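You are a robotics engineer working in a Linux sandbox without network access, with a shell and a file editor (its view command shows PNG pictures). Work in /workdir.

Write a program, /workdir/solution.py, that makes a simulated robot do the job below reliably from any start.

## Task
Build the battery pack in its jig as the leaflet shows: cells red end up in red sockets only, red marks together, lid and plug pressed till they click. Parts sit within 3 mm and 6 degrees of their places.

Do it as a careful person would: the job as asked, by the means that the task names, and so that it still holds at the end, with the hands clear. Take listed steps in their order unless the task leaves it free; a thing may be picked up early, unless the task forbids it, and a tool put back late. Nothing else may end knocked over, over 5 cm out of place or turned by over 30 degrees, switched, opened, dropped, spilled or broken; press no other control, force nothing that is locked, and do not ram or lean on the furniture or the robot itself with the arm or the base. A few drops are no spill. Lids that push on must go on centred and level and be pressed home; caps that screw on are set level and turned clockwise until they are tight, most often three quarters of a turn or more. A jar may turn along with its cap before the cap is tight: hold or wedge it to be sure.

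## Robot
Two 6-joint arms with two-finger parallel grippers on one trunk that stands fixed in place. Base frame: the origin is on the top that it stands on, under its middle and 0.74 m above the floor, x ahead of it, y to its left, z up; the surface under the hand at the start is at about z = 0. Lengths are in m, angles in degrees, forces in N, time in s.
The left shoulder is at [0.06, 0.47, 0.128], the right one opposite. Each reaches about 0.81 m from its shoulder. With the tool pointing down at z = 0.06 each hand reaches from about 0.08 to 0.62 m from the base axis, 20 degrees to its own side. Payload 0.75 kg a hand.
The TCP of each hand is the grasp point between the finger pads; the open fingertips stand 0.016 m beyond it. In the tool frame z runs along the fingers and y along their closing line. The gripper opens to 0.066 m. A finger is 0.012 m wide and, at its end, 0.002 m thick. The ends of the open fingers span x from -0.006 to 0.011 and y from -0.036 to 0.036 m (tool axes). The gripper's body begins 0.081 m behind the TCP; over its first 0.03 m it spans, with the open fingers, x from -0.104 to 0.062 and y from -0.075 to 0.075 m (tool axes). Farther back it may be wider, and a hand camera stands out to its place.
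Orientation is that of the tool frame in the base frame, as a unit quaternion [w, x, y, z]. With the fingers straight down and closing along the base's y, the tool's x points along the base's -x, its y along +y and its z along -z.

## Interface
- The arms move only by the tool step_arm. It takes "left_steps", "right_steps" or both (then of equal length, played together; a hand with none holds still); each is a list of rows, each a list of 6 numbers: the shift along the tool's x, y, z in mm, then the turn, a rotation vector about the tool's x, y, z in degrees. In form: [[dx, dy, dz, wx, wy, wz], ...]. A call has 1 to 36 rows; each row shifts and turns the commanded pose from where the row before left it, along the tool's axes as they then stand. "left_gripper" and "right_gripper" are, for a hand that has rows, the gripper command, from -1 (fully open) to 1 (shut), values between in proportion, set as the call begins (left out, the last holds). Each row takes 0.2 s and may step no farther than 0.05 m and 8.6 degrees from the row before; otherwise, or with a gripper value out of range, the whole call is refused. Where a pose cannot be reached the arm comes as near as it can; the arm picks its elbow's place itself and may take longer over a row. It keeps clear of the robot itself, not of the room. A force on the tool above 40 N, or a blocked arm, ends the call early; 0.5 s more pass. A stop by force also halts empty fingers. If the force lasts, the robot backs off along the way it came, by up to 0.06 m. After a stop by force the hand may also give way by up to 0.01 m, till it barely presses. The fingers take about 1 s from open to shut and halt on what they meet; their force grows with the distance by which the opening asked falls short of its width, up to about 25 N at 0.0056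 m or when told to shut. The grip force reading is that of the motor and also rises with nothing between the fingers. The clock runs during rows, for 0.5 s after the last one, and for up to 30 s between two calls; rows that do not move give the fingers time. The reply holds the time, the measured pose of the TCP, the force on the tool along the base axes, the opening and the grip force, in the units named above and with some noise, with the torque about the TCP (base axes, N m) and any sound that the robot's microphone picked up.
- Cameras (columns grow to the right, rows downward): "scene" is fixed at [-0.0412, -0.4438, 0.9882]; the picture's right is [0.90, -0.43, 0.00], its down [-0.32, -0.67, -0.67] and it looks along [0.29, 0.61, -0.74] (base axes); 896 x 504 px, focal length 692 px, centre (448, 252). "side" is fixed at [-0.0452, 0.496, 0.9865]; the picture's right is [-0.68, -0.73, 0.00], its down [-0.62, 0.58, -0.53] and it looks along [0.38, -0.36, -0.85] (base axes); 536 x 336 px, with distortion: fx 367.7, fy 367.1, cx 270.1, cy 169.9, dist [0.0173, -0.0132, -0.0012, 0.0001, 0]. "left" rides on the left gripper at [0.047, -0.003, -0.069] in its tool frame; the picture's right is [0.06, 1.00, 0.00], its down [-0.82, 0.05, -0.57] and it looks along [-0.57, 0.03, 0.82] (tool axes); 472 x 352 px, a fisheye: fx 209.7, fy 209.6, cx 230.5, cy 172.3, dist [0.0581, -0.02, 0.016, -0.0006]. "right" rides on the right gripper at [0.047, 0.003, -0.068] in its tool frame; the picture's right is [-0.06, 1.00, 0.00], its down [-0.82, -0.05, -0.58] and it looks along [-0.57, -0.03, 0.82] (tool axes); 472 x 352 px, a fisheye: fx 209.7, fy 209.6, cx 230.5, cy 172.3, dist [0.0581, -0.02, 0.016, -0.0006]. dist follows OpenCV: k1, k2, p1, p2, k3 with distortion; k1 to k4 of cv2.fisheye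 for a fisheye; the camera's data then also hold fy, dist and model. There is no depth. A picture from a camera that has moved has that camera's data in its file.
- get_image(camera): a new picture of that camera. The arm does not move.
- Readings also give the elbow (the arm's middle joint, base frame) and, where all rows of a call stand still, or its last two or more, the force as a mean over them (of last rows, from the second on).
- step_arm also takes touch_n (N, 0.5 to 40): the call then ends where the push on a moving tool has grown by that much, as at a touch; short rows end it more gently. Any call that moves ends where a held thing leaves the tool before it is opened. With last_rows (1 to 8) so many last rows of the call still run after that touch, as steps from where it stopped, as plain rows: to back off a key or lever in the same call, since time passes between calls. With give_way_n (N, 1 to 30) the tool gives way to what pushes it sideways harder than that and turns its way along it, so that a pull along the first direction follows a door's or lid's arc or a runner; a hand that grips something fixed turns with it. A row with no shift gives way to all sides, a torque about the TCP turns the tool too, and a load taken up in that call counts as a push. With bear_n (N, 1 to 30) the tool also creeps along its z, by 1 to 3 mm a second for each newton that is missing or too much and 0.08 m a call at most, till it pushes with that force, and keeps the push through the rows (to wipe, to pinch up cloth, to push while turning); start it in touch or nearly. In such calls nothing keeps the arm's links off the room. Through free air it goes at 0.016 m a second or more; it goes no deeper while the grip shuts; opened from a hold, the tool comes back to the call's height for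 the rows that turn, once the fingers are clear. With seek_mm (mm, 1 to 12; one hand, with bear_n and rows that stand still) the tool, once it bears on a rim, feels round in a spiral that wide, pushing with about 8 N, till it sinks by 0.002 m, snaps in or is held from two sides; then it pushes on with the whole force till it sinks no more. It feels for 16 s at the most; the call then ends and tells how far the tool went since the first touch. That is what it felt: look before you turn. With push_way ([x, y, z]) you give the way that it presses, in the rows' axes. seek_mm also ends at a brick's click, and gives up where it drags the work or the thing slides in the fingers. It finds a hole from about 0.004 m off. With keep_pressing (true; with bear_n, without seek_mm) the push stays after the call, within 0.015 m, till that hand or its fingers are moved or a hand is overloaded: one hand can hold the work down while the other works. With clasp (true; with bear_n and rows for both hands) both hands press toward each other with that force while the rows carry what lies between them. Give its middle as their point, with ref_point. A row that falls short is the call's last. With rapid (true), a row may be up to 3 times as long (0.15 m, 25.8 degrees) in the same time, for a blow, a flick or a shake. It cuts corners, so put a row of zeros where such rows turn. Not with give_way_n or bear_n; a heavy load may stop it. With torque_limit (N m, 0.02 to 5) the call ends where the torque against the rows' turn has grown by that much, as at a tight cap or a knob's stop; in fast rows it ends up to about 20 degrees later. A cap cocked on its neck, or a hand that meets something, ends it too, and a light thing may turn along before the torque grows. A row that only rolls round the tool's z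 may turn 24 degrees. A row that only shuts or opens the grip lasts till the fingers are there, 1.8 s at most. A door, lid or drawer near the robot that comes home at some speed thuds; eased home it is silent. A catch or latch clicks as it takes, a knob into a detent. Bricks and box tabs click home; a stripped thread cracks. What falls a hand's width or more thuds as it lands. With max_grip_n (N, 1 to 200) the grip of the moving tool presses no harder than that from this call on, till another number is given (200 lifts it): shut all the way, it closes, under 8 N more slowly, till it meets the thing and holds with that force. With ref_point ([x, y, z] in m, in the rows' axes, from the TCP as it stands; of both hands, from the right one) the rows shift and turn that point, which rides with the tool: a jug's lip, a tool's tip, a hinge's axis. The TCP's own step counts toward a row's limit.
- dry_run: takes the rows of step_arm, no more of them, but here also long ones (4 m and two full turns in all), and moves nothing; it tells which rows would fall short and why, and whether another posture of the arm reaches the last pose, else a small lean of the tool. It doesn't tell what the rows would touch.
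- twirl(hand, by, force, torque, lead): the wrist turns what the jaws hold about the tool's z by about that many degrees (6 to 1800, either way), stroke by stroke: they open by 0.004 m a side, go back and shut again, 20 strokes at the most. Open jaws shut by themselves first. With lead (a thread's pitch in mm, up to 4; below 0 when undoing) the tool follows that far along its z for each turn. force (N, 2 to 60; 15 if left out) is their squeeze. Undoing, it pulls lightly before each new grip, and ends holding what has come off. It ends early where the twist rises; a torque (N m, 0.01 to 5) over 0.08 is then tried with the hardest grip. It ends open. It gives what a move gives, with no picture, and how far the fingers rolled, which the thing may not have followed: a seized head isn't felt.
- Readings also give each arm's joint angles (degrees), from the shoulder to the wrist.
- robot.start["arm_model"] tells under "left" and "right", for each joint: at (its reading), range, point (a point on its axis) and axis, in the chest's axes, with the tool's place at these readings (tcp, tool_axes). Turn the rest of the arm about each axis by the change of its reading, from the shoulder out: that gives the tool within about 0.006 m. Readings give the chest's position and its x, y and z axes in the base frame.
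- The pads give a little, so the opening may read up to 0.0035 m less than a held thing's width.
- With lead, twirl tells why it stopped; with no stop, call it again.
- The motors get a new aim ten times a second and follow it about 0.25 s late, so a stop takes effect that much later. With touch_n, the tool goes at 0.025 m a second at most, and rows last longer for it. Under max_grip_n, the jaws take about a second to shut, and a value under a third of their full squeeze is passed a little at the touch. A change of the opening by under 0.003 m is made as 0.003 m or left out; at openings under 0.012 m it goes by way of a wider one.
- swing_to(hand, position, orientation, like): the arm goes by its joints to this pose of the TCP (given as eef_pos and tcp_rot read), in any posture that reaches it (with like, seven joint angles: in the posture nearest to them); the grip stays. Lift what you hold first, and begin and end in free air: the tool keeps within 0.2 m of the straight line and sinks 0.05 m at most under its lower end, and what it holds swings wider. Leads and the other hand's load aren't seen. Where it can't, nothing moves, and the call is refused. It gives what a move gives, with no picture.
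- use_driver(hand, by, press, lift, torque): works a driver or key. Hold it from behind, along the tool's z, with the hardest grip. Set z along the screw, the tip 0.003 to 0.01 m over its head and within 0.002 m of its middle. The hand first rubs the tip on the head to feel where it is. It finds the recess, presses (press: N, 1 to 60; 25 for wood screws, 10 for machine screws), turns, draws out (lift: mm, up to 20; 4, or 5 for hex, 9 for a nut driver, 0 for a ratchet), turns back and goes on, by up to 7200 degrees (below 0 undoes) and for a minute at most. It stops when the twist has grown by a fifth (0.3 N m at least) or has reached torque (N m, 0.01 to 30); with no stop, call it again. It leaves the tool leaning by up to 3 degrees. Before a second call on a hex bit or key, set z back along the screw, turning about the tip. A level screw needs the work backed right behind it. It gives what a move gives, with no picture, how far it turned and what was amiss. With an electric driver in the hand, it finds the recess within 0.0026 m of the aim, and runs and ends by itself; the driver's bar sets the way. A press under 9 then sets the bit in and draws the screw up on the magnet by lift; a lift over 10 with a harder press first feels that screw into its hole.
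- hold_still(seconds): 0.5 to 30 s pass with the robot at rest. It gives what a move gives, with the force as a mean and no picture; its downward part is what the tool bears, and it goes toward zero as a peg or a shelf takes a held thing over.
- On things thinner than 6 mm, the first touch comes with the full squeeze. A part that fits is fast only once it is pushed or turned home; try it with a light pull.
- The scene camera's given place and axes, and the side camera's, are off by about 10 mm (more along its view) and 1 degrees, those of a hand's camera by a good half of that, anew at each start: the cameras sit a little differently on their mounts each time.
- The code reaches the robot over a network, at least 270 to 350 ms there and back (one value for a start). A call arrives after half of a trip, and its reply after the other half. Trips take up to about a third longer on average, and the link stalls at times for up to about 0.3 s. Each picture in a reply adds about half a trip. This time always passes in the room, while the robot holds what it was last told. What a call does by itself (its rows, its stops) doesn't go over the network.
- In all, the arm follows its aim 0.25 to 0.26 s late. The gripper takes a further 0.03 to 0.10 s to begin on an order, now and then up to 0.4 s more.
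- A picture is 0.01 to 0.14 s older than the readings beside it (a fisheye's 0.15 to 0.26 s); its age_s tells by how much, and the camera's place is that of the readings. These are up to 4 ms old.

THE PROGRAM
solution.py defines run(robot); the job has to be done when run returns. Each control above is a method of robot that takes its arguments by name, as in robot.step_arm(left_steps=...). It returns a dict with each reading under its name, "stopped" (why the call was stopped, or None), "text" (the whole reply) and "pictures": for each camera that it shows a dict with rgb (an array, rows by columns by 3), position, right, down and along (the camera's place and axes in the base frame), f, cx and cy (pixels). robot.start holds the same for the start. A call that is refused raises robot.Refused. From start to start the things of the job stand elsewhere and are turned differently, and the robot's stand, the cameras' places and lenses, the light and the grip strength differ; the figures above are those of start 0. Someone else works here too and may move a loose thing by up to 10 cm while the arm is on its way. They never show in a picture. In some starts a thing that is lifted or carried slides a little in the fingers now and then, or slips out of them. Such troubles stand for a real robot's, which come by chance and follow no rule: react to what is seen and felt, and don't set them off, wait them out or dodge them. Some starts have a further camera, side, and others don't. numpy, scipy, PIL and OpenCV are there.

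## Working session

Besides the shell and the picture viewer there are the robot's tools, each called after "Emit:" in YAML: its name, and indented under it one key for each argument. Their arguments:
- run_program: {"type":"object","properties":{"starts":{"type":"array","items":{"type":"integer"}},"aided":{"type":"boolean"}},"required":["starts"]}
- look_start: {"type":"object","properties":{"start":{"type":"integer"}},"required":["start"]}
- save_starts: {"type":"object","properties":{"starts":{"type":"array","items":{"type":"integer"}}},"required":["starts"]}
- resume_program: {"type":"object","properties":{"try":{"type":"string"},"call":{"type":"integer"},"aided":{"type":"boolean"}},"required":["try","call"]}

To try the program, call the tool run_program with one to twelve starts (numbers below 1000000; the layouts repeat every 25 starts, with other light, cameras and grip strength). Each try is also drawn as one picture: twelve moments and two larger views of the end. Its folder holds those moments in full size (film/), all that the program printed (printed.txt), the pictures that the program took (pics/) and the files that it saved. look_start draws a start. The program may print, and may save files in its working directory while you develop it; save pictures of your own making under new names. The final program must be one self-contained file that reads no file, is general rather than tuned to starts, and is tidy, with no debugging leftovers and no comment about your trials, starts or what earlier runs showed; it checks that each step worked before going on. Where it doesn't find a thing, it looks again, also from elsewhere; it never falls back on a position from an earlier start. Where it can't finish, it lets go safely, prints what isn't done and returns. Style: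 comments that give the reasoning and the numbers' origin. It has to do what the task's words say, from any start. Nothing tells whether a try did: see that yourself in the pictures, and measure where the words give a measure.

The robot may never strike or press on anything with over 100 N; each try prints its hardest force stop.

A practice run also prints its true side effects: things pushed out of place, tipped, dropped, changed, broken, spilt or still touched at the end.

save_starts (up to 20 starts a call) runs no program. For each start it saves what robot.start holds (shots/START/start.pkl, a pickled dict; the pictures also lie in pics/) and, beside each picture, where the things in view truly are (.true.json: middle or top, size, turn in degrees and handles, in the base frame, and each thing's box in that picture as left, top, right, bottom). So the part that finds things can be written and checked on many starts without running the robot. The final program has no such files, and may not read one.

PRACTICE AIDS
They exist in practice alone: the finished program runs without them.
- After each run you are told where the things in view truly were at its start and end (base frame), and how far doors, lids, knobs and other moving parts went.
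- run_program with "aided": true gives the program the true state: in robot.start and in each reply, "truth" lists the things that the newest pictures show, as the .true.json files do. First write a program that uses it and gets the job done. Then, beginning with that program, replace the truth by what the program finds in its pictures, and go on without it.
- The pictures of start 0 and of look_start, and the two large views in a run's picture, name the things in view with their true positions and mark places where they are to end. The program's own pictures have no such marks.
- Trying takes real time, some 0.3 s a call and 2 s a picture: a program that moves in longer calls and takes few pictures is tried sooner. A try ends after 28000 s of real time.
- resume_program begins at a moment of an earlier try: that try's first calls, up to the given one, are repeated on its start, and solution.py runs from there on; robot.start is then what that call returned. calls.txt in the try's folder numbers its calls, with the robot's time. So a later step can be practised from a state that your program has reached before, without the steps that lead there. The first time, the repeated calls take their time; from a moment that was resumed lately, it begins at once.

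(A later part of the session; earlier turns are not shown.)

```bash
cd /workdir && cat src/a_geom.py src/b_arm.py src/d_parts.py src/f_plan.py
```

```text
import functools
import itertools

import cv2
import numpy as np
from scipy.optimize import least_squares
from scipy.spatial.transform import Rotation

MM, DEG = 1e-3, np.pi / 180
X, Y, Z = np.eye(3)


# ---------------------------------------------------------------- rigid motions (4 x 4 matrices)

def pose(R=None, p=(0, 0, 0)):
    T = np.eye(4)
    T[:3, 3] = p
    if R is not None:
        T[:3, :3] = R
    return T


def inv(T):
    return pose(T[:3, :3].T, -T[:3, :3].T @ T[:3, 3])


def rot(v):
    return cv2.Rodrigues(np.asarray(v, float))[0]


def exp6(x):
    return pose(rot(x[3:6]), x[:3])


def log6(T):
    return np.r_[T[:3, 3], Rotation.from_matrix(T[:3, :3]).as_rotvec()]


def apply(T, points):
    return points @ T[:3, :3].T + T[:3, 3]


def flat(x, y, z, yaw):
    return pose(rot(Z * yaw), (x, y, z))


def shifted(T, by):
    return pose(p=by) @ T


def heading(T):
    return np.arctan2(T[1, 0], T[0, 0])


def wrap(angle):
    return (angle + np.pi) % (2 * np.pi) - np.pi


def norm(v):
    return np.linalg.norm(v, axis=-1)


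def hand(yaw, pitch=0.0, roll=0.0):
    """Tool axes with the fingers down and the camera looking toward the heading yaw.

    A positive pitch swings the fingertips forward, so that the camera's side goes down.
    """
    return rot(Z * yaw) @ rot(-Y * pitch) @ rot(X * roll) @ np.diag([-1.0, 1.0, -1.0])


# ---------------------------------------------------------------- kinematics of the left arm

# Link lengths and joint ranges as robot.start["arm_model"] gives them.
SHOULDER = np.array([0.06, 0.47, 0.128])
UPPER_ARM = np.array([0.06, 0.0, 0.3])
FOREARM, HAND = 0.3, 0.1997
JOINT_MIN = np.array([-175, -104, 2, -175, -105, -175]) * DEG
JOINT_MAX = np.array([175, 70, 178, 175, 126, 175]) * DEG


def chain(q):
    """The tool's pose, and a point on and the direction of each joint's axis."""
    R1 = rot(Z * q[0])
    elbow = SHOULDER + R1 @ rot(Y * q[1]) @ UPPER_ARM
    R3 = R1 @ rot(Y * (q[1] + q[2]))
    wrist = elbow + FOREARM * R3[:, 2]
    R5 = R3 @ rot(Z * q[3]) @ rot(Y * q[4])
    tool = pose(R5 @ rot(Z * q[5]), wrist + HAND * R5[:, 2])
    points = np.array([SHOULDER, SHOULDER, elbow, wrist, wrist, wrist])
    return tool, points, np.array([Z, R1[:, 1], R1[:, 1], R3[:, 2], R5[:, 1], R5[:, 2]])


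def fk(q):
    return chain(q)[0]


def bend(radius, height):
    """Shoulder and elbow angle that put the wrist at this place in the arm's plane, elbow up."""
    upper, span = norm(UPPER_ARM), np.hypot(radius, height)
    cosine = (upper ** 2 + span ** 2 - FOREARM ** 2) / (2 * upper * span)
    lean = np.arctan2(radius, height) - np.arccos(np.clip(cosine, -1, 1))
    shoulder = lean - np.arctan2(UPPER_ARM[0], UPPER_ARM[2])
    forearm = np.arctan2(radius - upper * np.sin(lean), height - upper * np.cos(lean))
    return shoulder, forearm - shoulder


def wrist_of(T):
    return T[:3, 3] - HAND * T[:3, 2] - SHOULDER


def ik(T):
    w = wrist_of(T)
    waist = np.arctan2(w[1], w[0])
    shoulder, elbow = bend(np.hypot(w[0], w[1]), w[2])
    M = (rot(Z * waist) @ rot(Y * (shoulder + elbow))).T @ T[:3, :3]
    return np.array([waist, shoulder, elbow, np.arctan2(M[1, 2], M[0, 2]),
                     np.arccos(np.clip(M[2, 2], -1, 1)), np.arctan2(M[2, 1], -M[2, 0])])


def weight_torques(q):
    """Each joint's load in N m, with 0.9 kg guessed for upper arm, forearm and hand each."""
    tool, points, axes = chain(q)
    centres = [(1, (points[1] + points[2]) / 2), (2, 0.4 * points[2] + 0.6 * points[3]),
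               (5, points[3] + 0.085 * tool[:3, 2] - 0.008 * tool[:3, 0])]
    torques = np.zeros(6)
    for last, centre in centres:
        lever = centre - points[:last + 1]
        torques[:last + 1] += 8.8 * (axes[:last + 1, 1] * lever[:, 0] - axes[:last + 1, 0] * lever[:, 1])
    return torques
# ---------------------------------------------------------------- moving the arm

def pose_in(reply, side):
    w, x, y, z = reply[side + "_tcp_rot"]
    return pose(Rotation.from_quat([x, y, z, w]).as_matrix(), reply[side + "_eef_pos"])


def rows_along(poses):
    steps = [log6(inv(a) @ b) for a, b in zip(poses, poses[1:])]
    return [[float(v) for v in np.r_[s[:3] / MM, s[3:] / DEG]] for s in steps]


def between(A, B, share):
    step = log6(inv(A) @ B)
    return A @ exp6(step * share)


def swept(a, b, share, pull=0.0):
    """Joints part way from a to b; the wrist's height and distance change evenly, less a pull inward."""
    q = a + (b - a) * share
    wa, wb = wrist_of(fk(a)), wrist_of(fk(b))
    radius = norm(wa[:2]) * (1 - share) + norm(wb[:2]) * share - pull * np.sin(np.pi * share)
    lean = q[1] + q[2] + q[4]
    q[1], q[2] = bend(radius, wa[2] * (1 - share) + wb[2] * share)
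    q[4] = lean - q[1] - q[2]
    return q


# The hand camera's nominal place and axes in the tool frame, from the robot's description.
MOUNT = pose(Rotation.from_matrix([[0.0603, -0.817, -0.574], [0.998, 0.0493, 0.0348],
                                   [0.0, -0.575, 0.818]]).as_matrix(), (0.0472, -0.0029, -0.0685))
FULL_OPENING = 66
STILL = [0.0] * 6
# How far a joint trails its aim, measured over many moves: by friction, which grows with the
# joint's load in N m, and by sag under that load.
FRICTION = np.array([0.12, 0.15, 0.15, 0.15, 0.16, 0.22]) * DEG
FRICTION_PER_LOAD = 0.07 * DEG
SAG_PER_LOAD = np.array([0, 0.12, 0.1, 0.1, 0.1, 0]) * DEG
# A joint that breaks loose lands about this far from where it was sent.
JUMP = np.array([0.04, 0.04, 0.04, 0.1, 0.1, 0.1]) * DEG


class Arm:
    """The left arm. Poses are true ones, once offset, flex and mount have been calibrated."""

    def __init__(self, robot):
        self.robot = robot
        self.offset, self.flex, self.mount = np.zeros(6), np.zeros(6), MOUNT
        self.way, self.bias = np.zeros(6), np.zeros(6)
        self.clicked = False
        self.take(robot.start)
        self.aim, self.moves = self.q + self.lag(self.q, 0), 1

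    def take(self, reply):
        self.reply = reply
        self.q = ik(pose_in(reply, "left"))
        self.opening = reply["left_opening"]
        heard = reply["text"].partition("heard:")[2].partition("\n")[0]
        self.clicked |= "snap" in heard or "click" in heard

    def true(self, q):
        return fk(q + self.offset + self.flex * weight_torques(q))

    @property
    def tool(self):
        return self.true(self.q)

    def joints(self, T):
        q = ik(T) - self.offset
        return q - self.flex * weight_torques(q)

    def lag(self, q, way):
        load = weight_torques(q)
        return (FRICTION + FRICTION_PER_LOAD * np.abs(load)) * way - SAG_PER_LOAD * load

    def call(self, rows, **options):
        """One step_arm; False if it was stopped. After a stop the aim is taken to be the tool's pose."""
        self.take(self.robot.step_arm(left_steps=rows, **options))
        if self.reply["stopped"] or "bear_n" in options:
            self.aim, self.moves, self.bias = self.q.copy(), 1, -self.lag(self.q, self.way)
        return not self.reply["stopped"]

    def play(self, aims, **options):
        for k in range(0, len(aims), 36):
            rows = rows_along([fk(q) for q in [self.aim, *aims[k:k + 36]]])
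            self.aim = aims[k:k + 36][-1].copy()
            if not self.call(rows, **options):
                return False
        return True

    def follow(self, curve, step, touching=False):
        """Move the joints along curve(0..1), eased in and out, with their lag fed forward.

        What the model of the lag misses in free air holds for the next degree or two. Over long
        moves its mean is an error in the aim itself, which is only known from summing up rows.
        """
        probe = [fk(curve(s)) for s in np.linspace(0, 1, 9)]
        moves = np.array([log6(inv(a) @ b) for a, b in zip(probe, probe[1:])])
        need = 8 * max(norm(moves[:, :3]).max() / step, norm(moves[:, 3:]).max() / (6 * DEG))
        count = int(np.ceil(need + 0.3)) + (2 if need > 2 else 0)
        pace = np.minimum(1, np.minimum(np.arange(count) + 1, count - np.arange(count)) / 3)
        start, extreme, aims = self.q, self.q.copy(), []
        for share in np.cumsum(pace) / pace.sum():
            q = curve(share)
            turned = np.abs(q - extreme) > 0.04 * DEG
            self.way[turned] = np.sign(q - extreme)[turned]
            extreme[turned] = q[turned]
            bias = self.bias * np.exp(-np.abs(q - start) / (2 * DEG))
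            aims.append(q + self.lag(q, self.way) + bias)
        self.bias = bias
        done = self.play(aims + [aims[-1]])
        if done and not touching:
            if np.abs(self.q - start).max() > 8 * DEG:
                self.moves = min(self.moves + 1, 10)
                self.aim -= (self.aim - self.q - self.lag(self.q, self.way)) / self.moves
            self.bias = self.aim - self.q - self.lag(self.q, self.way)
        return done

    def line(self, T, step=0.02, touching=False):
        here = self.tool
        return self.follow(lambda share: self.joints(between(here, T, share)), step, touching)

    def lower(self, T):
        """Go down to T in steps of 7 mm at most; False where the tool stays behind, as on something.

        The arm gives 1 mm to 1.5 N, so this feels a touch at some 5 to 15 N. The force reading
        can't do that: friction alone swings it by 10 N.
        """
        here = self.tool
        count = int(np.ceil(max(here[2, 3] - T[2, 3], MM) / 0.007))
        for k in range(count):
            goal = between(here, T, (k + 1) / count)
            if not self.line(goal, 0.004, touching=True) or self.tool[2, 3] > goal[2, 3] + 3.5 * MM:
                return False
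        return True

    def settle(self, T, point, close=0.6 * MM, tries=4):
        """Bring a point of the tool frame to where T has it, stirring as few joints as will do."""
        goal = self.joints(T)
        for _ in range(tries):
            tool, points, axes = chain(self.q)
            effect = np.c_[np.cross(axes, apply(tool, point) - points) * [1, 1, 0.3], axes * [0.02, 0.02, 0.05]]
            error = goal - self.q
            if norm(error @ effect) < close:
                break
            options = []
            for use in map(np.array, list(itertools.product((False, True), repeat=6))[1:]):
                step = np.zeros(6)
                step[use] = np.linalg.lstsq(effect[use].T, error @ effect, rcond=None)[0]
                noise = norm(effect) * JUMP * use
                options.append((norm((error - step) @ effect) ** 2 + noise @ noise + 1e-4 * step @ step, step))
            step = min(options, key=lambda option: option[0])[1]
            way = np.where(step != 0, np.sign(step), self.way)
            aim = self.aim + step + 0.8 * (self.lag(self.q, way) - self.lag(self.q, self.way))
            self.way = way
            self.play([aim, aim])
        self.bias = self.aim - self.q - self.lag(self.q, self.way)

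    def seek(self, radius, force):
        """Bear straight down and feel round, so many mm wide, till what is held sinks in."""
        self.call([STILL] * 3, bear_n=force, seek_mm=radius, push_way=[float(v) for v in -self.tool[2, :3]])

    def grip(self, opening):
        """Open to so many mm; 0 shuts with the full force."""
        self.call([STILL], left_gripper=1 - 2 * opening / FULL_OPENING)

    def snap(self):
        data = self.robot.get_image(camera="left")["pictures"]["left"]
        axes = np.array([data["right"], data["down"], data["along"]]).T
        self.q = ik(pose(Rotation.from_matrix(axes).as_matrix(), data["position"]) @ inv(MOUNT))
        return data


def park_right_arm(robot):
    """The left arm does the whole job; the right one only has to be out of its way."""
    here = pose_in(robot.start, "right")
    if here[1, 3] > -0.3:
        away = pose(here[:3, :3], (0.32, -0.42, max(here[2, 3], 0.24)))
        robot.step_arm(right_steps=rows_along([between(here, away, s) for s in np.linspace(0, 1, 25)]))
# ---------------------------------------------------------------- the parts

# All sizes are in mm, fitted to close pictures. A part's +x is the end with the red mark. Lower
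# edges look about 2 mm higher than they are, and the models follow the look.
SOCKETS = [(25 * i, 12.3 * j, (i != 0) == (j == -1)) for i in (0, -1, 1) for j in (-1, 1)]  # x, y, red
STAND_HOLES = [(24 * j, 52 * i) for i in (-1, 0, 1) for j in (-1, 1)]
LID_SOCKET_X = -11.9

JIG = Shape([box(0, 0, 0, 8, 84.5, 54.5, "cream"), rod(72, 0, 8, 8.2, 6.5, "red"),
             *walls(0, 59.7, 35.3, 5, 8, 16.5, "cream")])
BASE = Shape([box(0, 0, 1.9, 8.6, 53.8, 29.3, "dark"), box(0, 0, 8.6, 30.8, 50.35, 25.83, "dark"),
              *[rod(x, y, 30.8, 30.9, 12.9, "red") for x, y, red in SOCKETS if red],
              *[rod(x, y, 30.8, 31, *((9.6, "maroon") if red else (10.7, "black"))) for x, y, red in SOCKETS],
              rod(43.55, 0, 30.8, 78.9, 4.3, "red"), rod(43.55, 0, 78.9, 85.8, 2.75, "red"),
              rod(-43.55, 0, 30.8, 78.9, 4.3, "dark"), rod(-43.55, 0, 78.9, 85.8, 2.75, "dark")])
CASING = Shape(walls(0, 54.07, 29.6, 3.4, 1.8, 70.3, "yellow"))
LID = Shape([box(0, 0, 1.2, 12.8, 54, 29.4, "grey"), box(31.2, 0, 12.8, 13, 5.4, 27.6, "red"),
             rod(43.55, 0, 12.8, 13, 2.9, "black"), rod(-43.55, 0, 12.8, 13, 2.9, "black"),
             *walls(LID_SOCKET_X, 11.36, 7.59, 3.2, 12.8, 20.1, "orange"),
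             box(LID_SOCKET_X, 0, 12.8, 13, 8.15, 4.4, "dark")])
# A cell and the plug have their origin in their middle, and +z toward the red end.
CELL = Shape([rod(0, 0, -35, 23.5, 10.4, "cyan"), rod(0, 0, 23.5, 34.5, 10.5, "red"),
              rod(0, 0, 34.5, 34.7, 4.1, "steel"), rod(0, 0, -35.2, -35, 8.5, "steel")])
PLUG = Shape([box(0, 0, -14.8, -0.5, 7.8, 3.8, "orange"), box(0, 0, -0.5, 14.8, 10.8, 6.7, "red")])
CELL_STAND = Shape([box(0, 0, 1, 22, 48.2, 78.2, "white"),
                    *[rod(x, y, 22, 22.2, 11.3, "grey") for x, y in STAND_HOLES]])
PLUG_STAND = Shape([box(0, 0, 0, 5.5, 24.9, 19.9, "white"), *walls(0, 11.7, 7.9, 2.6, 5.5, 14, "white"),
                    box(0, 0, 5.5, 5.7, 9.1, 5.3, "grey")])
# Things that are only to be kept clear of.
LEAFLET = Shape([box(10, 0, 0, 330, 10, 215, "white")])
ARM_FOOT = Shape([rod(0, 0, 0, 12, 102, "black"), rod(0, 0, 12, 85, 70, "black"), rod(0, 0, 85, 165, 55, "black")])
CAMERA_POLE = Shape([rod(0, 0, 0, 60, 55, "black"), rod(0, 0, 60, 500, 35, "black")])
# ---------------------------------------------------------------- choosing a grasp

# A finger as a stack of boxes in mm, from its outline in the hand camera: z from and to, x from
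# and to, y from and to (outward from the pad).
FINGER = [(13, 15.6, -1.8, 8.8, 0, 3), (9, 13, -3.5, 10, 0, 4.5), (2, 9, -6.5, 12, 0.5, 7.5),
          (-6, 2, -9, 13.5, 1.5, 11), (-15, -6, -12, 15, 2, 15), (-35, -15, -20, 22, 3, 28),
          (-81, -35, -30, 32, 5, 42)]
# The gripper's body as the robot's description gives it, the camera and the wrist.
HAND_BODY = [box(-21, 0, -140, -81, 83, 75, "black"), box(47, 0, -90, -62, 15, 22, "black"),
             box(0, 0, -230, -140, 35, 35, "black")]
# The pads lean a little and meet a thing near their ends.
PINCH = np.array([3.5, 0, 12]) * MM
# Nothing loose is taller than the base with its posts (86 mm); the hand and its load travel above this.
TRAVEL = 0.105


@functools.cache
def hand_shape(opening):
    return Shape(HAND_BODY + [box((x0 + x1) / 2, side * (opening + y0 + y1) / 2, z0, z1,
                                  (x1 - x0) / 2, (y1 - y0) / 2, "black")
                              for side in (1, -1) for z0, z1, x0, x1, y0, y1 in FINGER])


def gap(a, A, b, B, enough=0.015):
    """The least distance between two shapes, measured from the edges of each to the other."""
    least = enough
    if norm(apply(A, a.middle) - apply(B, b.middle)) < a.radius + b.radius + enough:
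        for shape, points in ((a, apply(inv(A) @ B, b.sparse)), (b, apply(inv(B) @ A, a.sparse))):
            points = points[(np.abs(points - shape.middle) < shape.reach + enough).all(1)]
            if len(points):
                least = min(least, shape.distance(points).min())
    return least


def lowest(shape, T):
    return (shape.sparse @ T[2, :3]).min() + T[2, 3]


def highest(shape, T):
    return (shape.sparse @ T[2, :3]).max() + T[2, 3]


def reachable(T):
    """Not stretched straight (0.606 m), off the joints' stops, and with the wrist clearly bent."""
    q = ik(T)
    return norm(wrist_of(T)) < 0.594 and q[4] > 17 * DEG and \
        bool(np.all((q > JOINT_MIN + 9 * DEG) & (q < JOINT_MAX - 9 * DEG)))


class Grasp:
    """The tool's pose in a thing's frame, the thing's width there and the opening to come with (mm).

    A grasp that is not firm only serves to move the thing to a better spot.
    """

    def __init__(self, point, yaw, pitch, width, opening, cost, firm=True, frame=np.eye(4)):
        R = hand(yaw * DEG, pitch * DEG)
        self.T = frame @ pose(R, np.array(point) * MM - R @ PINCH)
        self.width, self.opening, self.cost, self.firm = width, opening, cost, firm


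UPSIDE_DOWN = pose(rot(X * np.pi))
PITCHES = (0, -10, 10, -20, 20, -30, 30, 40, 50)


def raised(x, y, z, pitch):
    """A leaning fingertip's corner reaches lower, so the pinch goes up by as much."""
    return x, y, z + 4 * abs(np.sin(pitch * DEG))


@functools.cache
def grasps_of(name, red_up=True):
    if name == "cell":
        # By the top 10 mm, so that the fingers stay above the cells that are already in.
        return [Grasp(raised(0, 0, 28, pitch), yaw, pitch, 21, opening, abs(pitch) / 10 + cost,
                      frame=np.eye(4) if red_up else UPSIDE_DOWN)
                for yaw in range(0, 360, 15) for pitch in (0, -15, 15, -30, 30, -45, 45, -55, 55)
                for opening, cost in ((40, 0), (30, 1))]
    if name == "plug":
        # Across the head and aslant: the hand leans one way to take it lying, the other to plug it in.
        return [Grasp((0, 0, 7.5), yaw, pitch, 21.6, opening, cost + (abs(abs(pitch) - 45) / 15 if firm else 4), firm)
                for yaw in (90, -90) for pitch in (*range(-100, -25, 5), *range(30, 101, 5))
                for opening, cost in ((40, 0), (30, 1)) for firm in [abs(pitch) <= 60]] + \
               [Grasp((0, 0, 1), yaw, pitch, 29.6, 40, 5 + abs(pitch) / 10, False, pose(rot(X * side * np.pi / 2)))
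                for yaw in (0, 180) for pitch in (0, -20, 20) for side in (1, -1)]
    # Across the width near the middle, so that it hangs level; by a post, wall or socket for need.
    height, width = {"base": (20, 51.7), "casing": (54, 59.2), "lid": (6, 58.8)}[name]
    handles = {"base": [((x, 0, 55), yaw, 8.6) for x in (-43.55, 43.55) for yaw in range(0, 360, 30)],
               "casing": [((x, 0, 60), yaw, 3.2) for x in (-52.5, 52.5) for yaw in (90, -90)] +
                         [((0, y, 60), yaw, 3.2) for y in (-28, 28) for yaw in (0, 180)],
               "lid": [((LID_SOCKET_X, 0, 18.5), yaw, 22.7 if yaw % 180 else 15.2) for yaw in (0, 90, 180, 270)]}
    return [Grasp(raised(x, 0, height, pitch), yaw, pitch, width, FULL_OPENING,
                  (abs(pitch) + abs(x)) / 10 + (0 if firm else 1), firm)
            for x in (0, -10, 10, -25, 25) for yaw in (0, 180) for pitch in PITCHES
            for firm in [abs(pitch) <= 20 and abs(x) <= 10]] + \
           [Grasp(raised(*point, pitch), yaw, pitch, width, round(width) + 16, 5 + abs(pitch) / 10, False)
            for point, yaw, width in handles[name] for pitch in PITCHES]


def strain(T, rise, opening, obstacles, grasped=None):
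    """What speaks against coming straight down to this pose from rise above it; inf if it can't be.

    The finger boxes are a little generous, so a tight spot is dear rather than forbidden.
    """
    shape = hand_shape(opening)
    if lowest(shape, T) < 0.5 * MM or not (reachable(T) and reachable(shifted(T, Z * rise))):
        return np.inf
    if grasped and gap(shape, T, *grasped) < 1.5 * MM:
        return np.inf
    room = 0.015
    for up in np.array([0, 12, 25, 45, 70]) * MM:
        room = min([room] + [gap(shape, shifted(T, Z * up), *obstacle) for obstacle in obstacles])
        if room < -0.5 * MM:
            return np.inf
    q = ik(T)
    return 0.016 / (room + MM) - 1 + abs(q[5]) / 2 + abs(q[3]) + 3 * ramp(norm(wrist_of(T)), 0.56, 0.594)


def best_grasp(thing, grasps, obstacles):
    """The cheapest grasp and its cost; None if there is none."""
    best, least = None, np.inf
    for grasp in sorted(grasps, key=lambda g: g.cost):
        if grasp.cost < least:
            cost = grasp.cost + strain(thing.T @ grasp.T, TRAVEL, grasp.opening, obstacles, (thing.shape, thing.T))
            if cost < least:
                best, least = grasp, cost
    return best, least


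def resting_poses(thing):
    """Ways to set the thing down in the open part of the mat, the nearest and least changed first."""
    rests = {"cell": [np.eye(3), UPSIDE_DOWN[:3, :3], ON_ITS_SIDE],
             "plug": [ON_ITS_SIDE, ON_ITS_SIDE @ rot(Z * np.pi)]}.get(thing.name, [np.eye(3)])
    poses = [flat(x, y, 0, yaw) @ pose(R, -Z * lowest(thing.shape, pose(R)) * (thing.name in ("cell", "plug")))
             for x in np.arange(0.16, 0.49, 0.02) for y in np.arange(-0.02, 0.45, 0.02)
             if 0.24 < norm((x, y) - SHOULDER[:2]) < 0.53 for yaw in turns(30) for R in rests]
    return sorted(poses, key=lambda T: norm((T - thing.T)[:2, 3]) + 0.03 * norm((T - thing.T)[:3, :3].ravel()))
```

```bash
cd /workdir && cat src/c_view.py src/e_find.py
```

```text
# ---------------------------------------------------------------- pictures of the hand camera

# Finger edges in mm in the tool frame, y counted outward from the pad; fitted to pictures.
FINGER_EDGES = [((14.86, 15.0, -15), (8.84, 1.74, 15), 24),
                ((5, 0.1, 18.03), (-5, 0.1, 9.24), 6), ((-1.54, 0.1, 14), (-19.18, 5.04, -35), 30)]
FINGER_OUTLINE = np.array([(-2, 0, 15.5), (8.5, 0, 15.5), (8.8, 1.8, 15.5), (14.9, 15, -15), (17, 24, -24),
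                           (17, 45, -30), (17, 150, -35), (-60, 150, -75), (-60, 6, -62), (-19.2, 5, -35),
                           (-2, 0, 15.5)]) * MM
# Brightness, red against green, yellow against blue: edges are sought in these three.
CONTRAST = np.array([[0.2, 0.2, 0.2], [0.8, -0.8, 0], [0.4, 0.4, -0.8]], np.float32)


def ramp(value, zero, one):
    return np.clip((value - zero) / (one - zero), 0, 1)


class View:
    """A picture with the joint readings it was taken at, so that it follows a later calibration."""

    def __init__(self, data, arm):
        self.arm, self.q, self.opening = arm, arm.q.copy(), arm.opening
        self.rgb = data["rgb"].astype(np.float32)
        self.focal = np.array([data["f"], data["fy"]])
        self.centre = np.array([data["cx"], data["cy"]])
        self.lens = data["dist"]
        self.contrast = cv2.GaussianBlur(self.rgb @ CONTRAST.T, (0, 0), 0.7)
        self.update()

    def update(self):
        self.camera = self.arm.true(self.q) @ self.arm.mount
        clear = np.zeros(self.rgb.shape[:2], np.uint8)
        cv2.circle(clear, tuple(self.centre.round().astype(int).tolist()), 232, 1, -1)
        rim = np.vstack([np.linspace(a, b, 10) for a, b in zip(FINGER_OUTLINE, FINGER_OUTLINE[1:])])
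        for side in (-1, 1):
            points = (rim + Y * self.opening / 2) * [1, side, 1]
            outline = self.project(apply(inv(self.arm.mount), points))
            cv2.fillPoly(clear, [outline.round().astype(np.int32)], 0)
        clear[310:] = 0
        self.clear = cv2.erode(clear, np.ones((7, 7)), borderValue=0).astype(np.float32)

    def distort(self, angle):
        k, a = self.lens, angle * angle
        return angle * (1 + a * (k[0] + a * (k[1] + a * (k[2] + a * k[3]))))

    def project(self, points):
        off_axis = np.hypot(points[..., 0], points[..., 1]) + 1e-12
        radius = self.distort(np.minimum(np.arctan2(off_axis, points[..., 2]), 1.5))
        return points[..., :2] * (radius / off_axis)[..., None] * self.focal + self.centre

    def pixels(self, points):
        return self.project(apply(inv(self.camera), points))

    def rays(self, pixels):
        xy = (pixels - self.centre) / self.focal
        radius, table = norm(xy) + 1e-12, np.linspace(0, 1.5, 200)
        angle = np.interp(radius, self.distort(table), table)
        return np.concatenate([xy * (np.sin(angle) / radius)[..., None], np.cos(angle)[..., None]], -1)


def sample(image, pixels):
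    grid = pixels.reshape(-1, pixels.shape[-2], 2).astype(np.float32)
    values = cv2.remap(image, grid, None, cv2.INTER_LINEAR, borderMode=cv2.BORDER_REPLICATE)
    return values.reshape(pixels.shape[:-1] + image.shape[2:])


def table_colour(views):
    """The blue mat fills most of the picture above the fingers; it serves as the white balance."""
    pixels = np.vstack([view.rgb[:110:3, 60:410:3].reshape(-1, 3) for view in views])
    return np.median(pixels[pixels[:, 2] > pixels[:, 0] + 15], axis=0)


def tints(view, table):
    """How well each pixel fits each colour, from its ratios to the mat's colour."""
    r, g, b = np.log((cv2.GaussianBlur(view.rgb, (0, 0), 0.6) + 8) / (table + 8)).transpose(2, 0, 1)
    warm, yellow = r - g, g - b
    plain = ramp(warm, 0.5, 0.35) * ramp(yellow, 0.55, 0.4)
    return {"red": ramp(warm - yellow / 2, 0.22, 0.45),
            "yellow": ramp(yellow, 0.4, 0.62) * ramp(warm - yellow / 2, 0.3, 0.15),
            "cyan": ramp(warm, -0.08, -0.2),
            "pale": plain * ramp(warm + yellow, 0.08, 0.18) * ramp(g, -0.35, -0.15),
            "dark": plain * ramp(warm + yellow, 0.05, 0.18) * ramp(g, -0.05, -0.3),
            "mat": ramp(np.abs(warm), 0.14, 0.08) * ramp(np.abs(yellow), 0.14, 0.08) * ramp(g, -1.2, -0.9)}


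# ---------------------------------------------------------------- solid models and their edges

# Rough colours: only the direction of the change across an edge is used.
PAINT = dict(mat=(120, 152, 175), cream=(215, 213, 185), red=(235, 80, 70), dark=(70, 66, 62),
             black=(30, 26, 18), maroon=(140, 40, 20), yellow=(225, 190, 50), orange=(235, 170, 50),
             cyan=(90, 190, 245), steel=(200, 200, 200), white=(210, 210, 210), grey=(105, 100, 95))


def box(x, y, bottom, top, half_x, half_y, paint):
    return False, (x, y, (bottom + top) / 2), (half_x, half_y, (top - bottom) / 2), paint


def rod(x, y, bottom, top, radius, paint):
    return True, (x, y, (bottom + top) / 2), (radius, radius, (top - bottom) / 2), paint


def walls(x, half_x, half_y, thick, bottom, top, paint):
    return [box(x + s * (half_x - thick / 2), 0, bottom, top, thick / 2, half_y, paint) for s in (1, -1)] + \
           [box(x, s * (half_y - thick / 2), bottom, top, half_x - thick, thick / 2, paint) for s in (1, -1)]


def segment(a, b, count):
    a, b = np.array(a, float), np.array(b, float)
    return np.linspace(a, b, count + 2)[1:-1], np.tile((b - a) / norm(b - a), (count, 1))


class Shape:
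    """Upright boxes and rods (given in mm), with a point on every millimetre of their edges."""

    def __init__(self, solids):
        self.solids = solids
        self.round = np.array([s[0] for s in solids])
        self.centre, self.half = (np.array([s[k] for s in solids], float) * MM for k in (1, 2))
        self.paint = np.array([PAINT[s[3]] for s in solids], float)
        edges = [(index, *edge) for index in range(len(solids)) for edge in self.edges_of(index)]
        self.points, self.tangents = (np.vstack([e[k] for e in edges]) for k in (1, 2))
        self.owner, self.flank = (np.concatenate([np.full(len(e[1]), e[k]) for e in edges]) for k in (0, 3))
        skin = np.vstack([self.seen_from(way) for way in (X, Y)])
        self.sparse = skin[np.unique(np.round(skin / (4 * MM)), axis=0, return_index=True)[1]]
        self.middle, self.reach = (skin.max(0) + skin.min(0)) / 2, np.ptp(skin, axis=0) / 2
        self.radius = norm(skin - self.middle).max()

    def joined(self, part, T):
        """This shape with another one in it, which must stand square to it (or be round)."""
        return Shape(self.solids + [(round_, T[:3, :3] @ centre + T[:3, 3] / MM, half, paint)
                                    for round_, centre, half, paint in part.solids])

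    def edges_of(self, index):
        centre, half = self.centre[index], self.half[index]
        count = np.maximum(2, 2 * half / MM).astype(int)
        corners = np.array([(1, -1), (1, 1), (-1, 1), (-1, -1), (1, -1)])
        printed = half[2] < 0.2 * MM
        for level in (1,) if printed else (1, -1):
            if self.round[index]:
                a = np.linspace(0, 2 * np.pi, 3 * count[0], endpoint=False)
                yield (centre + half * np.c_[np.cos(a), np.sin(a), 0 * a + level],
                       np.c_[-np.sin(a), np.cos(a), 0 * a], 0)
            else:
                for k in range(4):
                    ends = [centre + half * [*corner, level] for corner in corners[k:k + 2]]
                    yield *segment(*ends, count[1 - k % 2]), 0
        if not printed:
            for corner, flank in zip(corners, (1, -1) if self.round[index] else (0, 0, 0, 0)):
                yield *segment(centre + half * [*corner, -1], centre + half * [*corner, 1], count[2]), flank

    def seen_from(self, eye):
        """The edge points, those on a rod's flanks moved to its outline as seen from the eye."""
        points, on = self.points.copy(), self.flank != 0
        centre, radius = self.centre[self.owner[on], :2], self.half[self.owner[on], 0]
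        way = eye[:2] - centre
        a = np.arctan2(way[:, 1], way[:, 0]) + self.flank[on] * np.arccos(np.minimum(radius / norm(way), 0.999))
        points[on, :2] = centre + radius[:, None] * np.c_[np.cos(a), np.sin(a)]
        return points

    def distance(self, points):
        """From each point to the nearest solid; negative inside."""
        offset = np.abs(points[:, None] - self.centre)
        offset[:, self.round, 0] = norm(offset[:, self.round, :2])
        offset[:, self.round, 1] = 0
        offset -= self.half
        return (norm(np.maximum(offset, 0)) + np.minimum(offset.max(-1), 0)).min(1)

    def trace(self, eye, rays):
        """Distance, solid and face (2 is top or bottom) of each ray's first hit."""
        origin, rays = eye - self.centre, np.where(np.abs(rays) < 1e-9, 1e-9, rays)[:, None]
        a, b = (-self.half - origin) / rays, (self.half - origin) / rays
        near, far = np.minimum(a, b), np.maximum(a, b)
        level, along = (rays[..., :2] ** 2).sum(-1), (rays[..., :2] * origin[:, :2]).sum(-1)
        square = along ** 2 - level * ((origin[:, :2] ** 2).sum(-1) - self.half[:, 0] ** 2)
        root = np.sqrt(np.maximum(square, 0))
        near[:, self.round, :2] = np.where(square > 0, (-along - root) / level, 9)[:, self.round, None]
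        far[:, self.round, :2] = ((root - along) / level)[:, self.round, None]
        enter = near.max(-1)
        enter = np.where((enter < far.min(-1)) & (enter > 0), enter, np.inf)
        each, solid = np.arange(len(enter)), enter.argmin(1)
        return enter[each, solid], solid, near[each, solid].argmax(-1)


def render(scene, rays):
    """Depth and colour along the rays, and which solid of the scene's first shape each one meets."""
    depth, owner = np.full(len(rays), np.inf), np.full(len(rays), -1)
    colour = np.tile(np.array(PAINT["mat"], float), (len(rays), 1))
    for k, (shape, T) in enumerate(scene):
        distance, solid, face = shape.trace(inv(T)[:3, 3], rays @ T[:3, :3])
        hit = distance < depth
        depth[hit], owner[hit] = distance[hit], solid[hit] if k == 0 else -1
        colour[hit] = (shape.paint[solid] * np.where(face == 2, 1, 0.65)[:, None])[hit]
    return depth, colour, owner


def visible_edges(view, shape, T, others, spacing=2.5):
    """The model's edge points that show in the view: point, pixel, normal and expected contrast."""
    T = inv(view.camera) @ T
    points = shape.seen_from(inv(T)[:3, 3])
    seen = apply(T, points)
    pixels = view.project(seen)
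    tangent = view.project(apply(T, points + shape.tangents * MM)) - pixels
    length = norm(tangent) + 1e-9
    spaced = np.diff(np.floor(np.cumsum(length) / spacing), prepend=0) > 0
    k = np.flatnonzero(spaced & (sample(view.clear, pixels) > 0.9) & (seen[:, 2] > 0.005))
    normal = np.c_[-tangent[k, 1], tangent[k, 0]] / length[k, None]
    scene = [(shape, T)] + [(other, inv(view.camera) @ U) for other, U in others]
    beside = np.vstack([pixels[k] - 0.15 * normal, pixels[k] + 0.15 * normal])
    depth, colour, owner = (a.reshape(2, len(k), *a.shape[1:]) for a in render(scene, view.rays(beside)))
    distance, own = norm(seen[k]), owner == shape.owner[k]
    outline = (own[0] != own[1]) & (own | (depth > distance)).all(0)
    corner = own.any(0) & (depth.max(0) > distance - 0.6 * MM) & (depth.min(0) > distance - 3 * MM)
    contrast = (colour[1] - colour[0]) @ CONTRAST.T
    contrast[norm(np.cross(*colour)) < 1, 1:] = 0  # between faces of one paint, gloss makes the hue unsure
    good = np.where(shape.flank[k] != 0, outline, corner) & (norm(contrast) > 12)
    return points[k][good], pixels[k][good], normal[good], contrast[good]


def find_edges(image, pixels, normal, contrast, reach):
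    """Offset along each normal to the best step of the expected kind, and a weight for it."""
    steps = np.arange(-reach - 1, reach + 1.01, 0.5)
    grid = pixels[:, None] + steps[:, None] * normal[:, None]
    aside = 0.8 * normal[:, None, ::-1] * [1, -1]
    profile = sample(image, grid + aside) + sample(image, grid - aside)
    slope, steps, size = (profile[:, 4:] - profile[:, :-4]) / 4, steps[2:-2], norm(contrast)[:, None]
    rise = np.einsum("nsc,nc->ns", slope, contrast / size)
    likeness = rise / (norm(slope * (contrast != 0)[:, None]) + 1e-6)
    score = np.minimum(rise, size / 4) * np.maximum(likeness, 0) * np.exp(-0.5 * (steps / reach) ** 2)
    score = score[:, 1:-1] * ((rise[:, 1:-1] >= rise[:, :-2]) & (rise[:, 1:-1] > rise[:, 2:]))
    each, best = np.arange(len(score)), score.argmax(1) + 1
    a, b, c = (rise[each, best + k] for k in (-1, 0, 1))
    offset = steps[best] + 0.25 * np.clip((a - c) / np.minimum(a - 2 * b + c, -1e-6), -1, 1)
    return offset, ramp(b, 0, 15) * ((score.max(1) > 0) & (likeness[each, best] > 0.6) & (b > 2))


def edge_slopes(view, T, points, normal):
    """Pixels that each edge point moves along its normal for a small motion of its body."""
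    seen = apply(T, points)
    here = view.project(seen)
    slope = np.stack([((view.project(seen + axis * 1e-6) - here) * normal).sum(1) * 1e6
                      for axis in np.eye(3)], 1) @ T[:3, :3]
    return np.c_[slope, np.cross(points, slope)]


class Fit:
    """A pose, the share of the model's edges that the pictures confirm, and its information matrix."""

    def __init__(self, T, quality=0.0, count=0, information=None):
        self.T, self.quality, self.count, self.information = T, quality, count, information


def refine(measure, T, doubt, reaches):
    """Robust Gauss-Newton on edge offsets, looking for the edges in an ever narrower band."""
    start, prior = T, np.diag(np.array(doubt, float) ** -2)
    for reach in reaches:
        slopes, offset, weight = measure(T, reach)
        if len(offset) < 12:
            return Fit(start)
        step, moved = np.zeros(6), log6(inv(start) @ T)
        for round_ in range(5):
            scale = max(0.6, reach / (1 + round_) / 1.5)
            trust = weight / (1 + ((offset - slopes @ step) / scale) ** 2) ** 2 / max(1, scale) ** 2
            information = slopes.T @ (slopes * trust[:, None])
            step = np.linalg.solve(information + prior, slopes.T @ (trust * offset) - prior @ moved)
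        T = T @ exp6(step)
    return Fit(T, np.mean((weight > 0) & (np.abs(offset - slopes @ step) < 1)), len(offset), information)


def track(shape, T, views, doubt, others=(), reaches=(8, 5, 3, 2, 2)):
    """Fit the shape's pose to the views; doubt is the first guess's spread in the shape's axes."""
    def measure(T, reach):
        found = [(np.zeros((0, 6)), np.zeros(0), np.zeros(0))]
        for view in views:
            points, pixels, normal, contrast = visible_edges(view, shape, T, others)
            if len(points):
                found.append((edge_slopes(view, inv(view.camera) @ T, points, normal),
                              *find_edges(view.contrast, pixels, normal, contrast, reach)))
        return (np.concatenate(column) for column in zip(*found))
    return refine(measure, T, doubt, reaches)


def spread(shift_mm, lift_mm, tilt_deg, turn_deg):
    return np.r_[np.array([shift_mm, shift_mm, lift_mm]) * MM, np.array([tilt_deg, tilt_deg, turn_deg]) * DEG]
# ---------------------------------------------------------------- finding things

GRID = 2 * MM


def patch(half_x, half_y, step, x=0):
    xs, ys = (np.linspace(-h, h, max(1, round(2 * h / step) + 1)) for h in (half_x, half_y))
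    return np.array([(x + a, b) for a in xs for b in ys])


def frame(half_x, half_y, step):
    points = patch(half_x, half_y, step)
    return points[(np.abs(points) >= [half_x, half_y]).any(1)]


def ring(radius, count, x=0, y=0):
    a = np.arange(count) * 2 * np.pi / count
    return np.c_[x + radius * np.cos(a), y + radius * np.sin(a)]


class Chart:
    """The views' tints, laid on level planes and averaged: they agree only where a surface truly is."""

    def __init__(self, views, table, low, high):
        self.views, self.low = views, np.array(low)
        self.tints = [tints(view, table) for view in views]
        self.places = np.stack(np.meshgrid(*(np.arange(a, b, GRID) for a, b in zip(low, high)), indexing="ij"), -1)
        self.planes, self.maps = {}, {}

    def plane(self, height):
        if height not in self.planes:
            points = np.dstack([self.places, np.full(self.places.shape[:2], height * MM)])
            self.planes[height] = []
            for view in self.views:
                pixels, way = view.pixels(points).astype(np.float32), view.camera[:3, 3] - points
                steepness = np.maximum(way[..., 2] / norm(way), 0)
                self.planes[height].append((pixels, sample(view.clear, pixels) * steepness ** 6))
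        return self.planes[height]

    def seen(self, height):
        return sum(weight for _, weight in self.plane(height))

    def map(self, tint, height):
        if (tint, height) not in self.maps:
            total = sum(sample(sum(shades[name] for name in tint.split()), pixels) * weight
                        for shades, (pixels, weight) in zip(self.tints, self.plane(height)))
            self.maps[tint, height] = np.minimum(total / (self.seen(height) + 0.005), 1).astype(np.float32)
        return self.maps[tint, height]

    def search(self, pattern, yaws, count, apart):
        """The best places for a pattern of (tint, height, weight, points), as (score, x, y, yaw)."""
        rows, columns = self.places.shape[:2]
        margin = int(max(norm(points).max() for *_, points in pattern) * MM / GRID) + 1
        padded = [np.pad(self.map(tint, height), margin) for tint, height, _, _ in pattern]
        scores = np.zeros((len(yaws), rows, columns), np.float32)
        for score, yaw in zip(scores, yaws):
            for plane, (_, _, weight, points) in zip(padded, pattern):
                cells = np.round(points @ rot(Z * yaw)[:2, :2].T * MM / GRID).astype(int) + margin
                score += weight / len(points) * sum(plane[i:i + rows, j:j + columns] for i, j in cells)
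        best, turn, found = scores.max(0), scores.argmax(0), []
        for _ in range(count):
            at = np.unravel_index(best.argmax(), best.shape)
            found.append((float(best[at]), *self.places[at], yaws[turn[at]]))
            best[norm(self.places - self.places[at]) < apart] = -9
        return found


def turns(step, span=360):
    return np.arange(0, span, step) * DEG


def discs(places, radius, count):
    return np.vstack([ring(radius, count, x, y) for x, y in places])


class Kind:
    """A thing in one way of resting: its model, its pose over its spot on the table, and its look.

    The pattern lists (tints, height in mm, weight, points in mm); a perfect match scores 1.
    """

    def __init__(self, name, shape, pattern, yaws, rest=np.eye(4), doubt=spread(4, 2, 1, 8), least=0.4):
        self.name, self.shape, self.pattern, self.yaws = name, shape, pattern, yaws
        self.rest, self.least = rest, least
        axes = np.abs(rest[:3, :3].T)
        self.doubt = np.r_[axes @ doubt[:3], axes @ doubt[3:]]


ON_ITS_SIDE = rot(Y * np.pi / 2) @ rot(Z * np.pi / 2)
RED_SOCKETS = [(x, y) for x, y, red in SOCKETS if red]
BLACK_SOCKETS = [(x, y) for x, y, red in SOCKETS if not red]
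THE_JIG = Kind("jig", JIG, [("pale", 8, 0.8, frame(78, 48, 20)), ("pale", 8, -0.6, frame(93, 63, 25)),
                            ("red", 8, 0.2, ring(3, 4, 72))], turns(10))
KINDS = [
    Kind("cell stand", CELL_STAND, [("pale", 22, 1, frame(42, 72, 20)), ("pale", 22, -0.6, frame(56, 86, 20)),
                                    ("pale", 22, -0.3, discs(STAND_HOLES, 4, 3))], turns(6, 180), least=0.3),
    Kind("plug stand", PLUG_STAND, [("pale", 6, 1, frame(20, 15, 10)), ("pale", 6, -1, frame(33, 28, 12))],
         turns(10, 180)),
    Kind("base", BASE, [("dark pale", 31, 0.4, frame(46, 22, 14)), ("red", 31, 0.4, discs(RED_SOCKETS, 11, 6)),
                        ("red", 31, -0.3, discs(BLACK_SOCKETS, 7, 3)), ("red", 66, 0.2, ring(0, 1, 43.5)),
                        ("mat", 31, -0.4, patch(44, 20, 20))], turns(8)),
    Kind("casing", CASING, [("yellow", 62, 0.3, frame(52, 28, 13)), ("yellow", 35, 0.4, frame(52, 28, 13)),
                            ("yellow", 8, 0.3, frame(52, 28, 13)), ("yellow", 70, -0.4, frame(62, 38, 15))],
         turns(6, 180)),
    Kind("lid", LID, [("dark pale", 13, 0.4, frame(48, 24, 16)), ("red", 13, 0.3, patch(0, 22, 11, 31)),
                      ("yellow", 20, 0.3, frame(10, 6, 6) + [LID_SOCKET_X, 0]),
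                      ("dark red", 13, -0.3, frame(61, 36, 20))], turns(8)),
    Kind("cell", CELL, [("red", 70, 0.6, ring(7.5, 8)), ("cyan red", 36, 0.4, ring(5, 4)),
                        ("red", 70, -0.5, ring(17, 10))], turns(360), pose(p=Z * 0.036), spread(4, 3, 1, 1)),
    Kind("cell", CELL, [("cyan", 36, 0.6, ring(6, 6)), ("pale dark", 74, 0.4, ring(4, 6)),
                        ("cyan", 74, -0.4, ring(17, 10)), ("red", 70, -1, ring(7.5, 8))],
         turns(360), pose(rot(X * np.pi), Z * 0.039), spread(4, 3, 1, 1), least=0.3),
    Kind("cell", CELL, [("cyan", 12, 0.6, patch(24, 5, 8, -6)), ("red", 12, 0.4, patch(2, 5, 4, 29)),
                        ("cyan red", 12, -0.6, frame(43, 18, 12))],
         turns(10), pose(ON_ITS_SIDE, Z * 0.0105), spread(4, 5, 6, 8)),
    Kind("plug", PLUG, [("red", 16, 0.5, patch(4, 7, 4, 7)), ("yellow", 14, 0.5, patch(4, 4, 4, -7)),
                        ("red yellow", 15, -0.5, frame(22, 18, 9))],
         turns(15), pose(ON_ITS_SIDE, Z * 0.008), spread(4, 5, 12, 12)),
]
WANTED = {"cell stand": 1, "plug stand": 1, "base": 1, "casing": 1, "lid": 1, "cell": 6, "plug": 1}
BENCH = (0.0, -0.2), (0.7, 0.56)
# The leaflet's board is 420 mm wide and leans back by 36 degrees from its foot.
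LEAFLET_PATTERN = [("pale", 8, 0.5, patch(0, 205, 10, 6)), ("mat", 8, -0.5, patch(0, 205, 10, 6)),
                   ("mat", 0, 0.5, patch(0, 205, 10, -6))]
LEAFLET_LEAN = pose(rot(Y * 36 * DEG))


class Thing:
    def __init__(self, name, shape, T):
        self.name, self.shape, self.T = name, shape, T

    @property
    def middle(self):
        return apply(self.T, self.shape.middle)


def neighbours(things, T, but=None, within=0.15):
    return [(t.shape, t.T) for t in things if t is not but and norm(t.middle - T[:3, 3]) < within]


def best_views(views, point, count):
    """The views that show the point, nearest first."""
    showing = [view for view in views if sample(view.clear, view.pixels(point[None]))[0] > 0.5]
    return sorted(showing, key=lambda view: norm(view.camera[:3, 3] - point))[:count]


def detect(chart, name, count, known, log=None):
    """Up to count things of that name: places with the right colours where the edges fit, too."""
    found = []
    for kind in [k for k in KINDS if k.name == name]:
        for score, x, y, yaw in chart.search(kind.pattern, kind.yaws, WANTED[name] + 2, 0.02):
            if score > kind.least:
                T = flat(x, y, 0, yaw) @ kind.rest
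                views = best_views(chart.views, apply(T, kind.shape.middle), 4)
                fit = track(kind.shape, T, views, kind.doubt, neighbours(known, T))
                if log is not None: log.append((name, KINDS.index(kind), score, fit.quality, fit.count, Thing(name, kind.shape, fit.T)))
                if fit.quality > 0.45:
                    found.append((score + fit.quality, Thing(name, kind.shape, fit.T)))
    chosen = []
    for _, thing in sorted(found, key=lambda f: -f[0]):
        if len(chosen) < count and all(overlap(thing, other) < 0.25 for other in known + chosen):
            chosen.append(thing)
    return chosen


def overlap(thing, other):
    """The share of a thing's edges that lie in or on another thing."""
    return np.mean(other.shape.distance(apply(inv(other.T) @ thing.T, thing.shape.sparse)) < 1 * MM) \
        if thing.name != "cell" or other.name != "cell stand" else 0


# ---------------------------------------------------------------- calibration

def fit_fingers(views):
    """Where the open fingers lie before the camera. Their edges stay put in a mean of many pictures."""
    view, image = views[0], np.mean([v.contrast for v in views], axis=0)
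    lines = [(segment(*(np.array(ends) * MM + Y * view.opening / 2) * [1, side, 1], count), side)
             for side in (-1, 1) for *ends, count in FINGER_EDGES]
    points = np.vstack([line[0] for line, _ in lines])
    tangents = np.vstack([line[1] * -side for line, side in lines])
    brighter = np.tile([60.0, 0, 0], (len(points), 1))

    def edges(T):
        pixels = view.project(apply(T, points))
        along = view.project(apply(T, points + tangents * MM)) - pixels
        return pixels, along[:, ::-1] * [1, -1] / norm(along)[:, None]

    def sharpness(T):
        pixels, normal = edges(T)
        return np.minimum(sample(image, pixels + 3 * normal) - sample(image, pixels - 3 * normal), 30)[:, 0].sum()

    def measure(T, reach):
        pixels, normal = edges(T)
        return edge_slopes(view, T, points, normal), *find_edges(image, pixels, normal, brighter, reach)

    # The camera may sit 10 mm beside its nominal place and 20 mm before or behind it.
    shifts = [(x, y, z) for x in range(-10, 11, 2) for y in range(-10, 11, 2) for z in range(-20, 21, 4)]
    T = max((shifted(inv(MOUNT), np.array(shift) * MM) for shift in shifts), key=sharpness)
    return refine(measure, T, spread(10, 10, 2, 3), (10, 6, 4, 3, 2, 2))


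def calibrate(arm, sightings, fingers, jig):
    """Solve for joint offsets, flex and camera mount so that all sightings show one and the same jig.

    The waist's offset only turns the whole scene and is left at zero. Returns the jig's pose
    and how far off each sighting remains.
    """
    scale = np.r_[0.05, 0.05, 0.3, [0.015] * 3, [0.03] * 3, 0.03, 0.03, 0.07, 0.05, 0.05, 0.01, 0.01, 0.05, 0.05, 0.02]
    floor = np.diag(spread(0.2, 0.2, 0.06, 0.06) ** 2)

    def whiten(fit):
        return np.linalg.cholesky(np.linalg.inv(np.linalg.inv(fit.information + np.eye(6)) + floor)).T

    def errors(z):
        x = z * scale
        arm.mount, arm.offset, arm.flex = MOUNT @ exp6(x[3:9]), np.r_[0, x[9:14]], np.r_[0, x[14:18], 0]
        place = jig @ flat(x[0], x[1], 0, x[2])
        return place, [log6(inv(pose(fit.T[:3, :3], fit.T[:3, 3] * (1 + x[18]))) @ inv(arm.true(q) @ arm.mount) @ place)
                       for q, fit in sightings] + [log6(inv(fingers.T) @ inv(arm.mount))]

    weights = [whiten(fit) for _, fit in sightings] + [whiten(fingers)]
    best = least_squares(lambda z: np.r_[np.concatenate([w @ e for w, e in zip(weights, errors(z)[1])]), z],
                         np.zeros(len(scale)), loss="soft_l1", f_scale=2, max_nfev=30)
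    place, left = errors(best.x)
    return place, np.array([norm(w @ e) for w, e in zip(weights, left)]), best.x * scale
```

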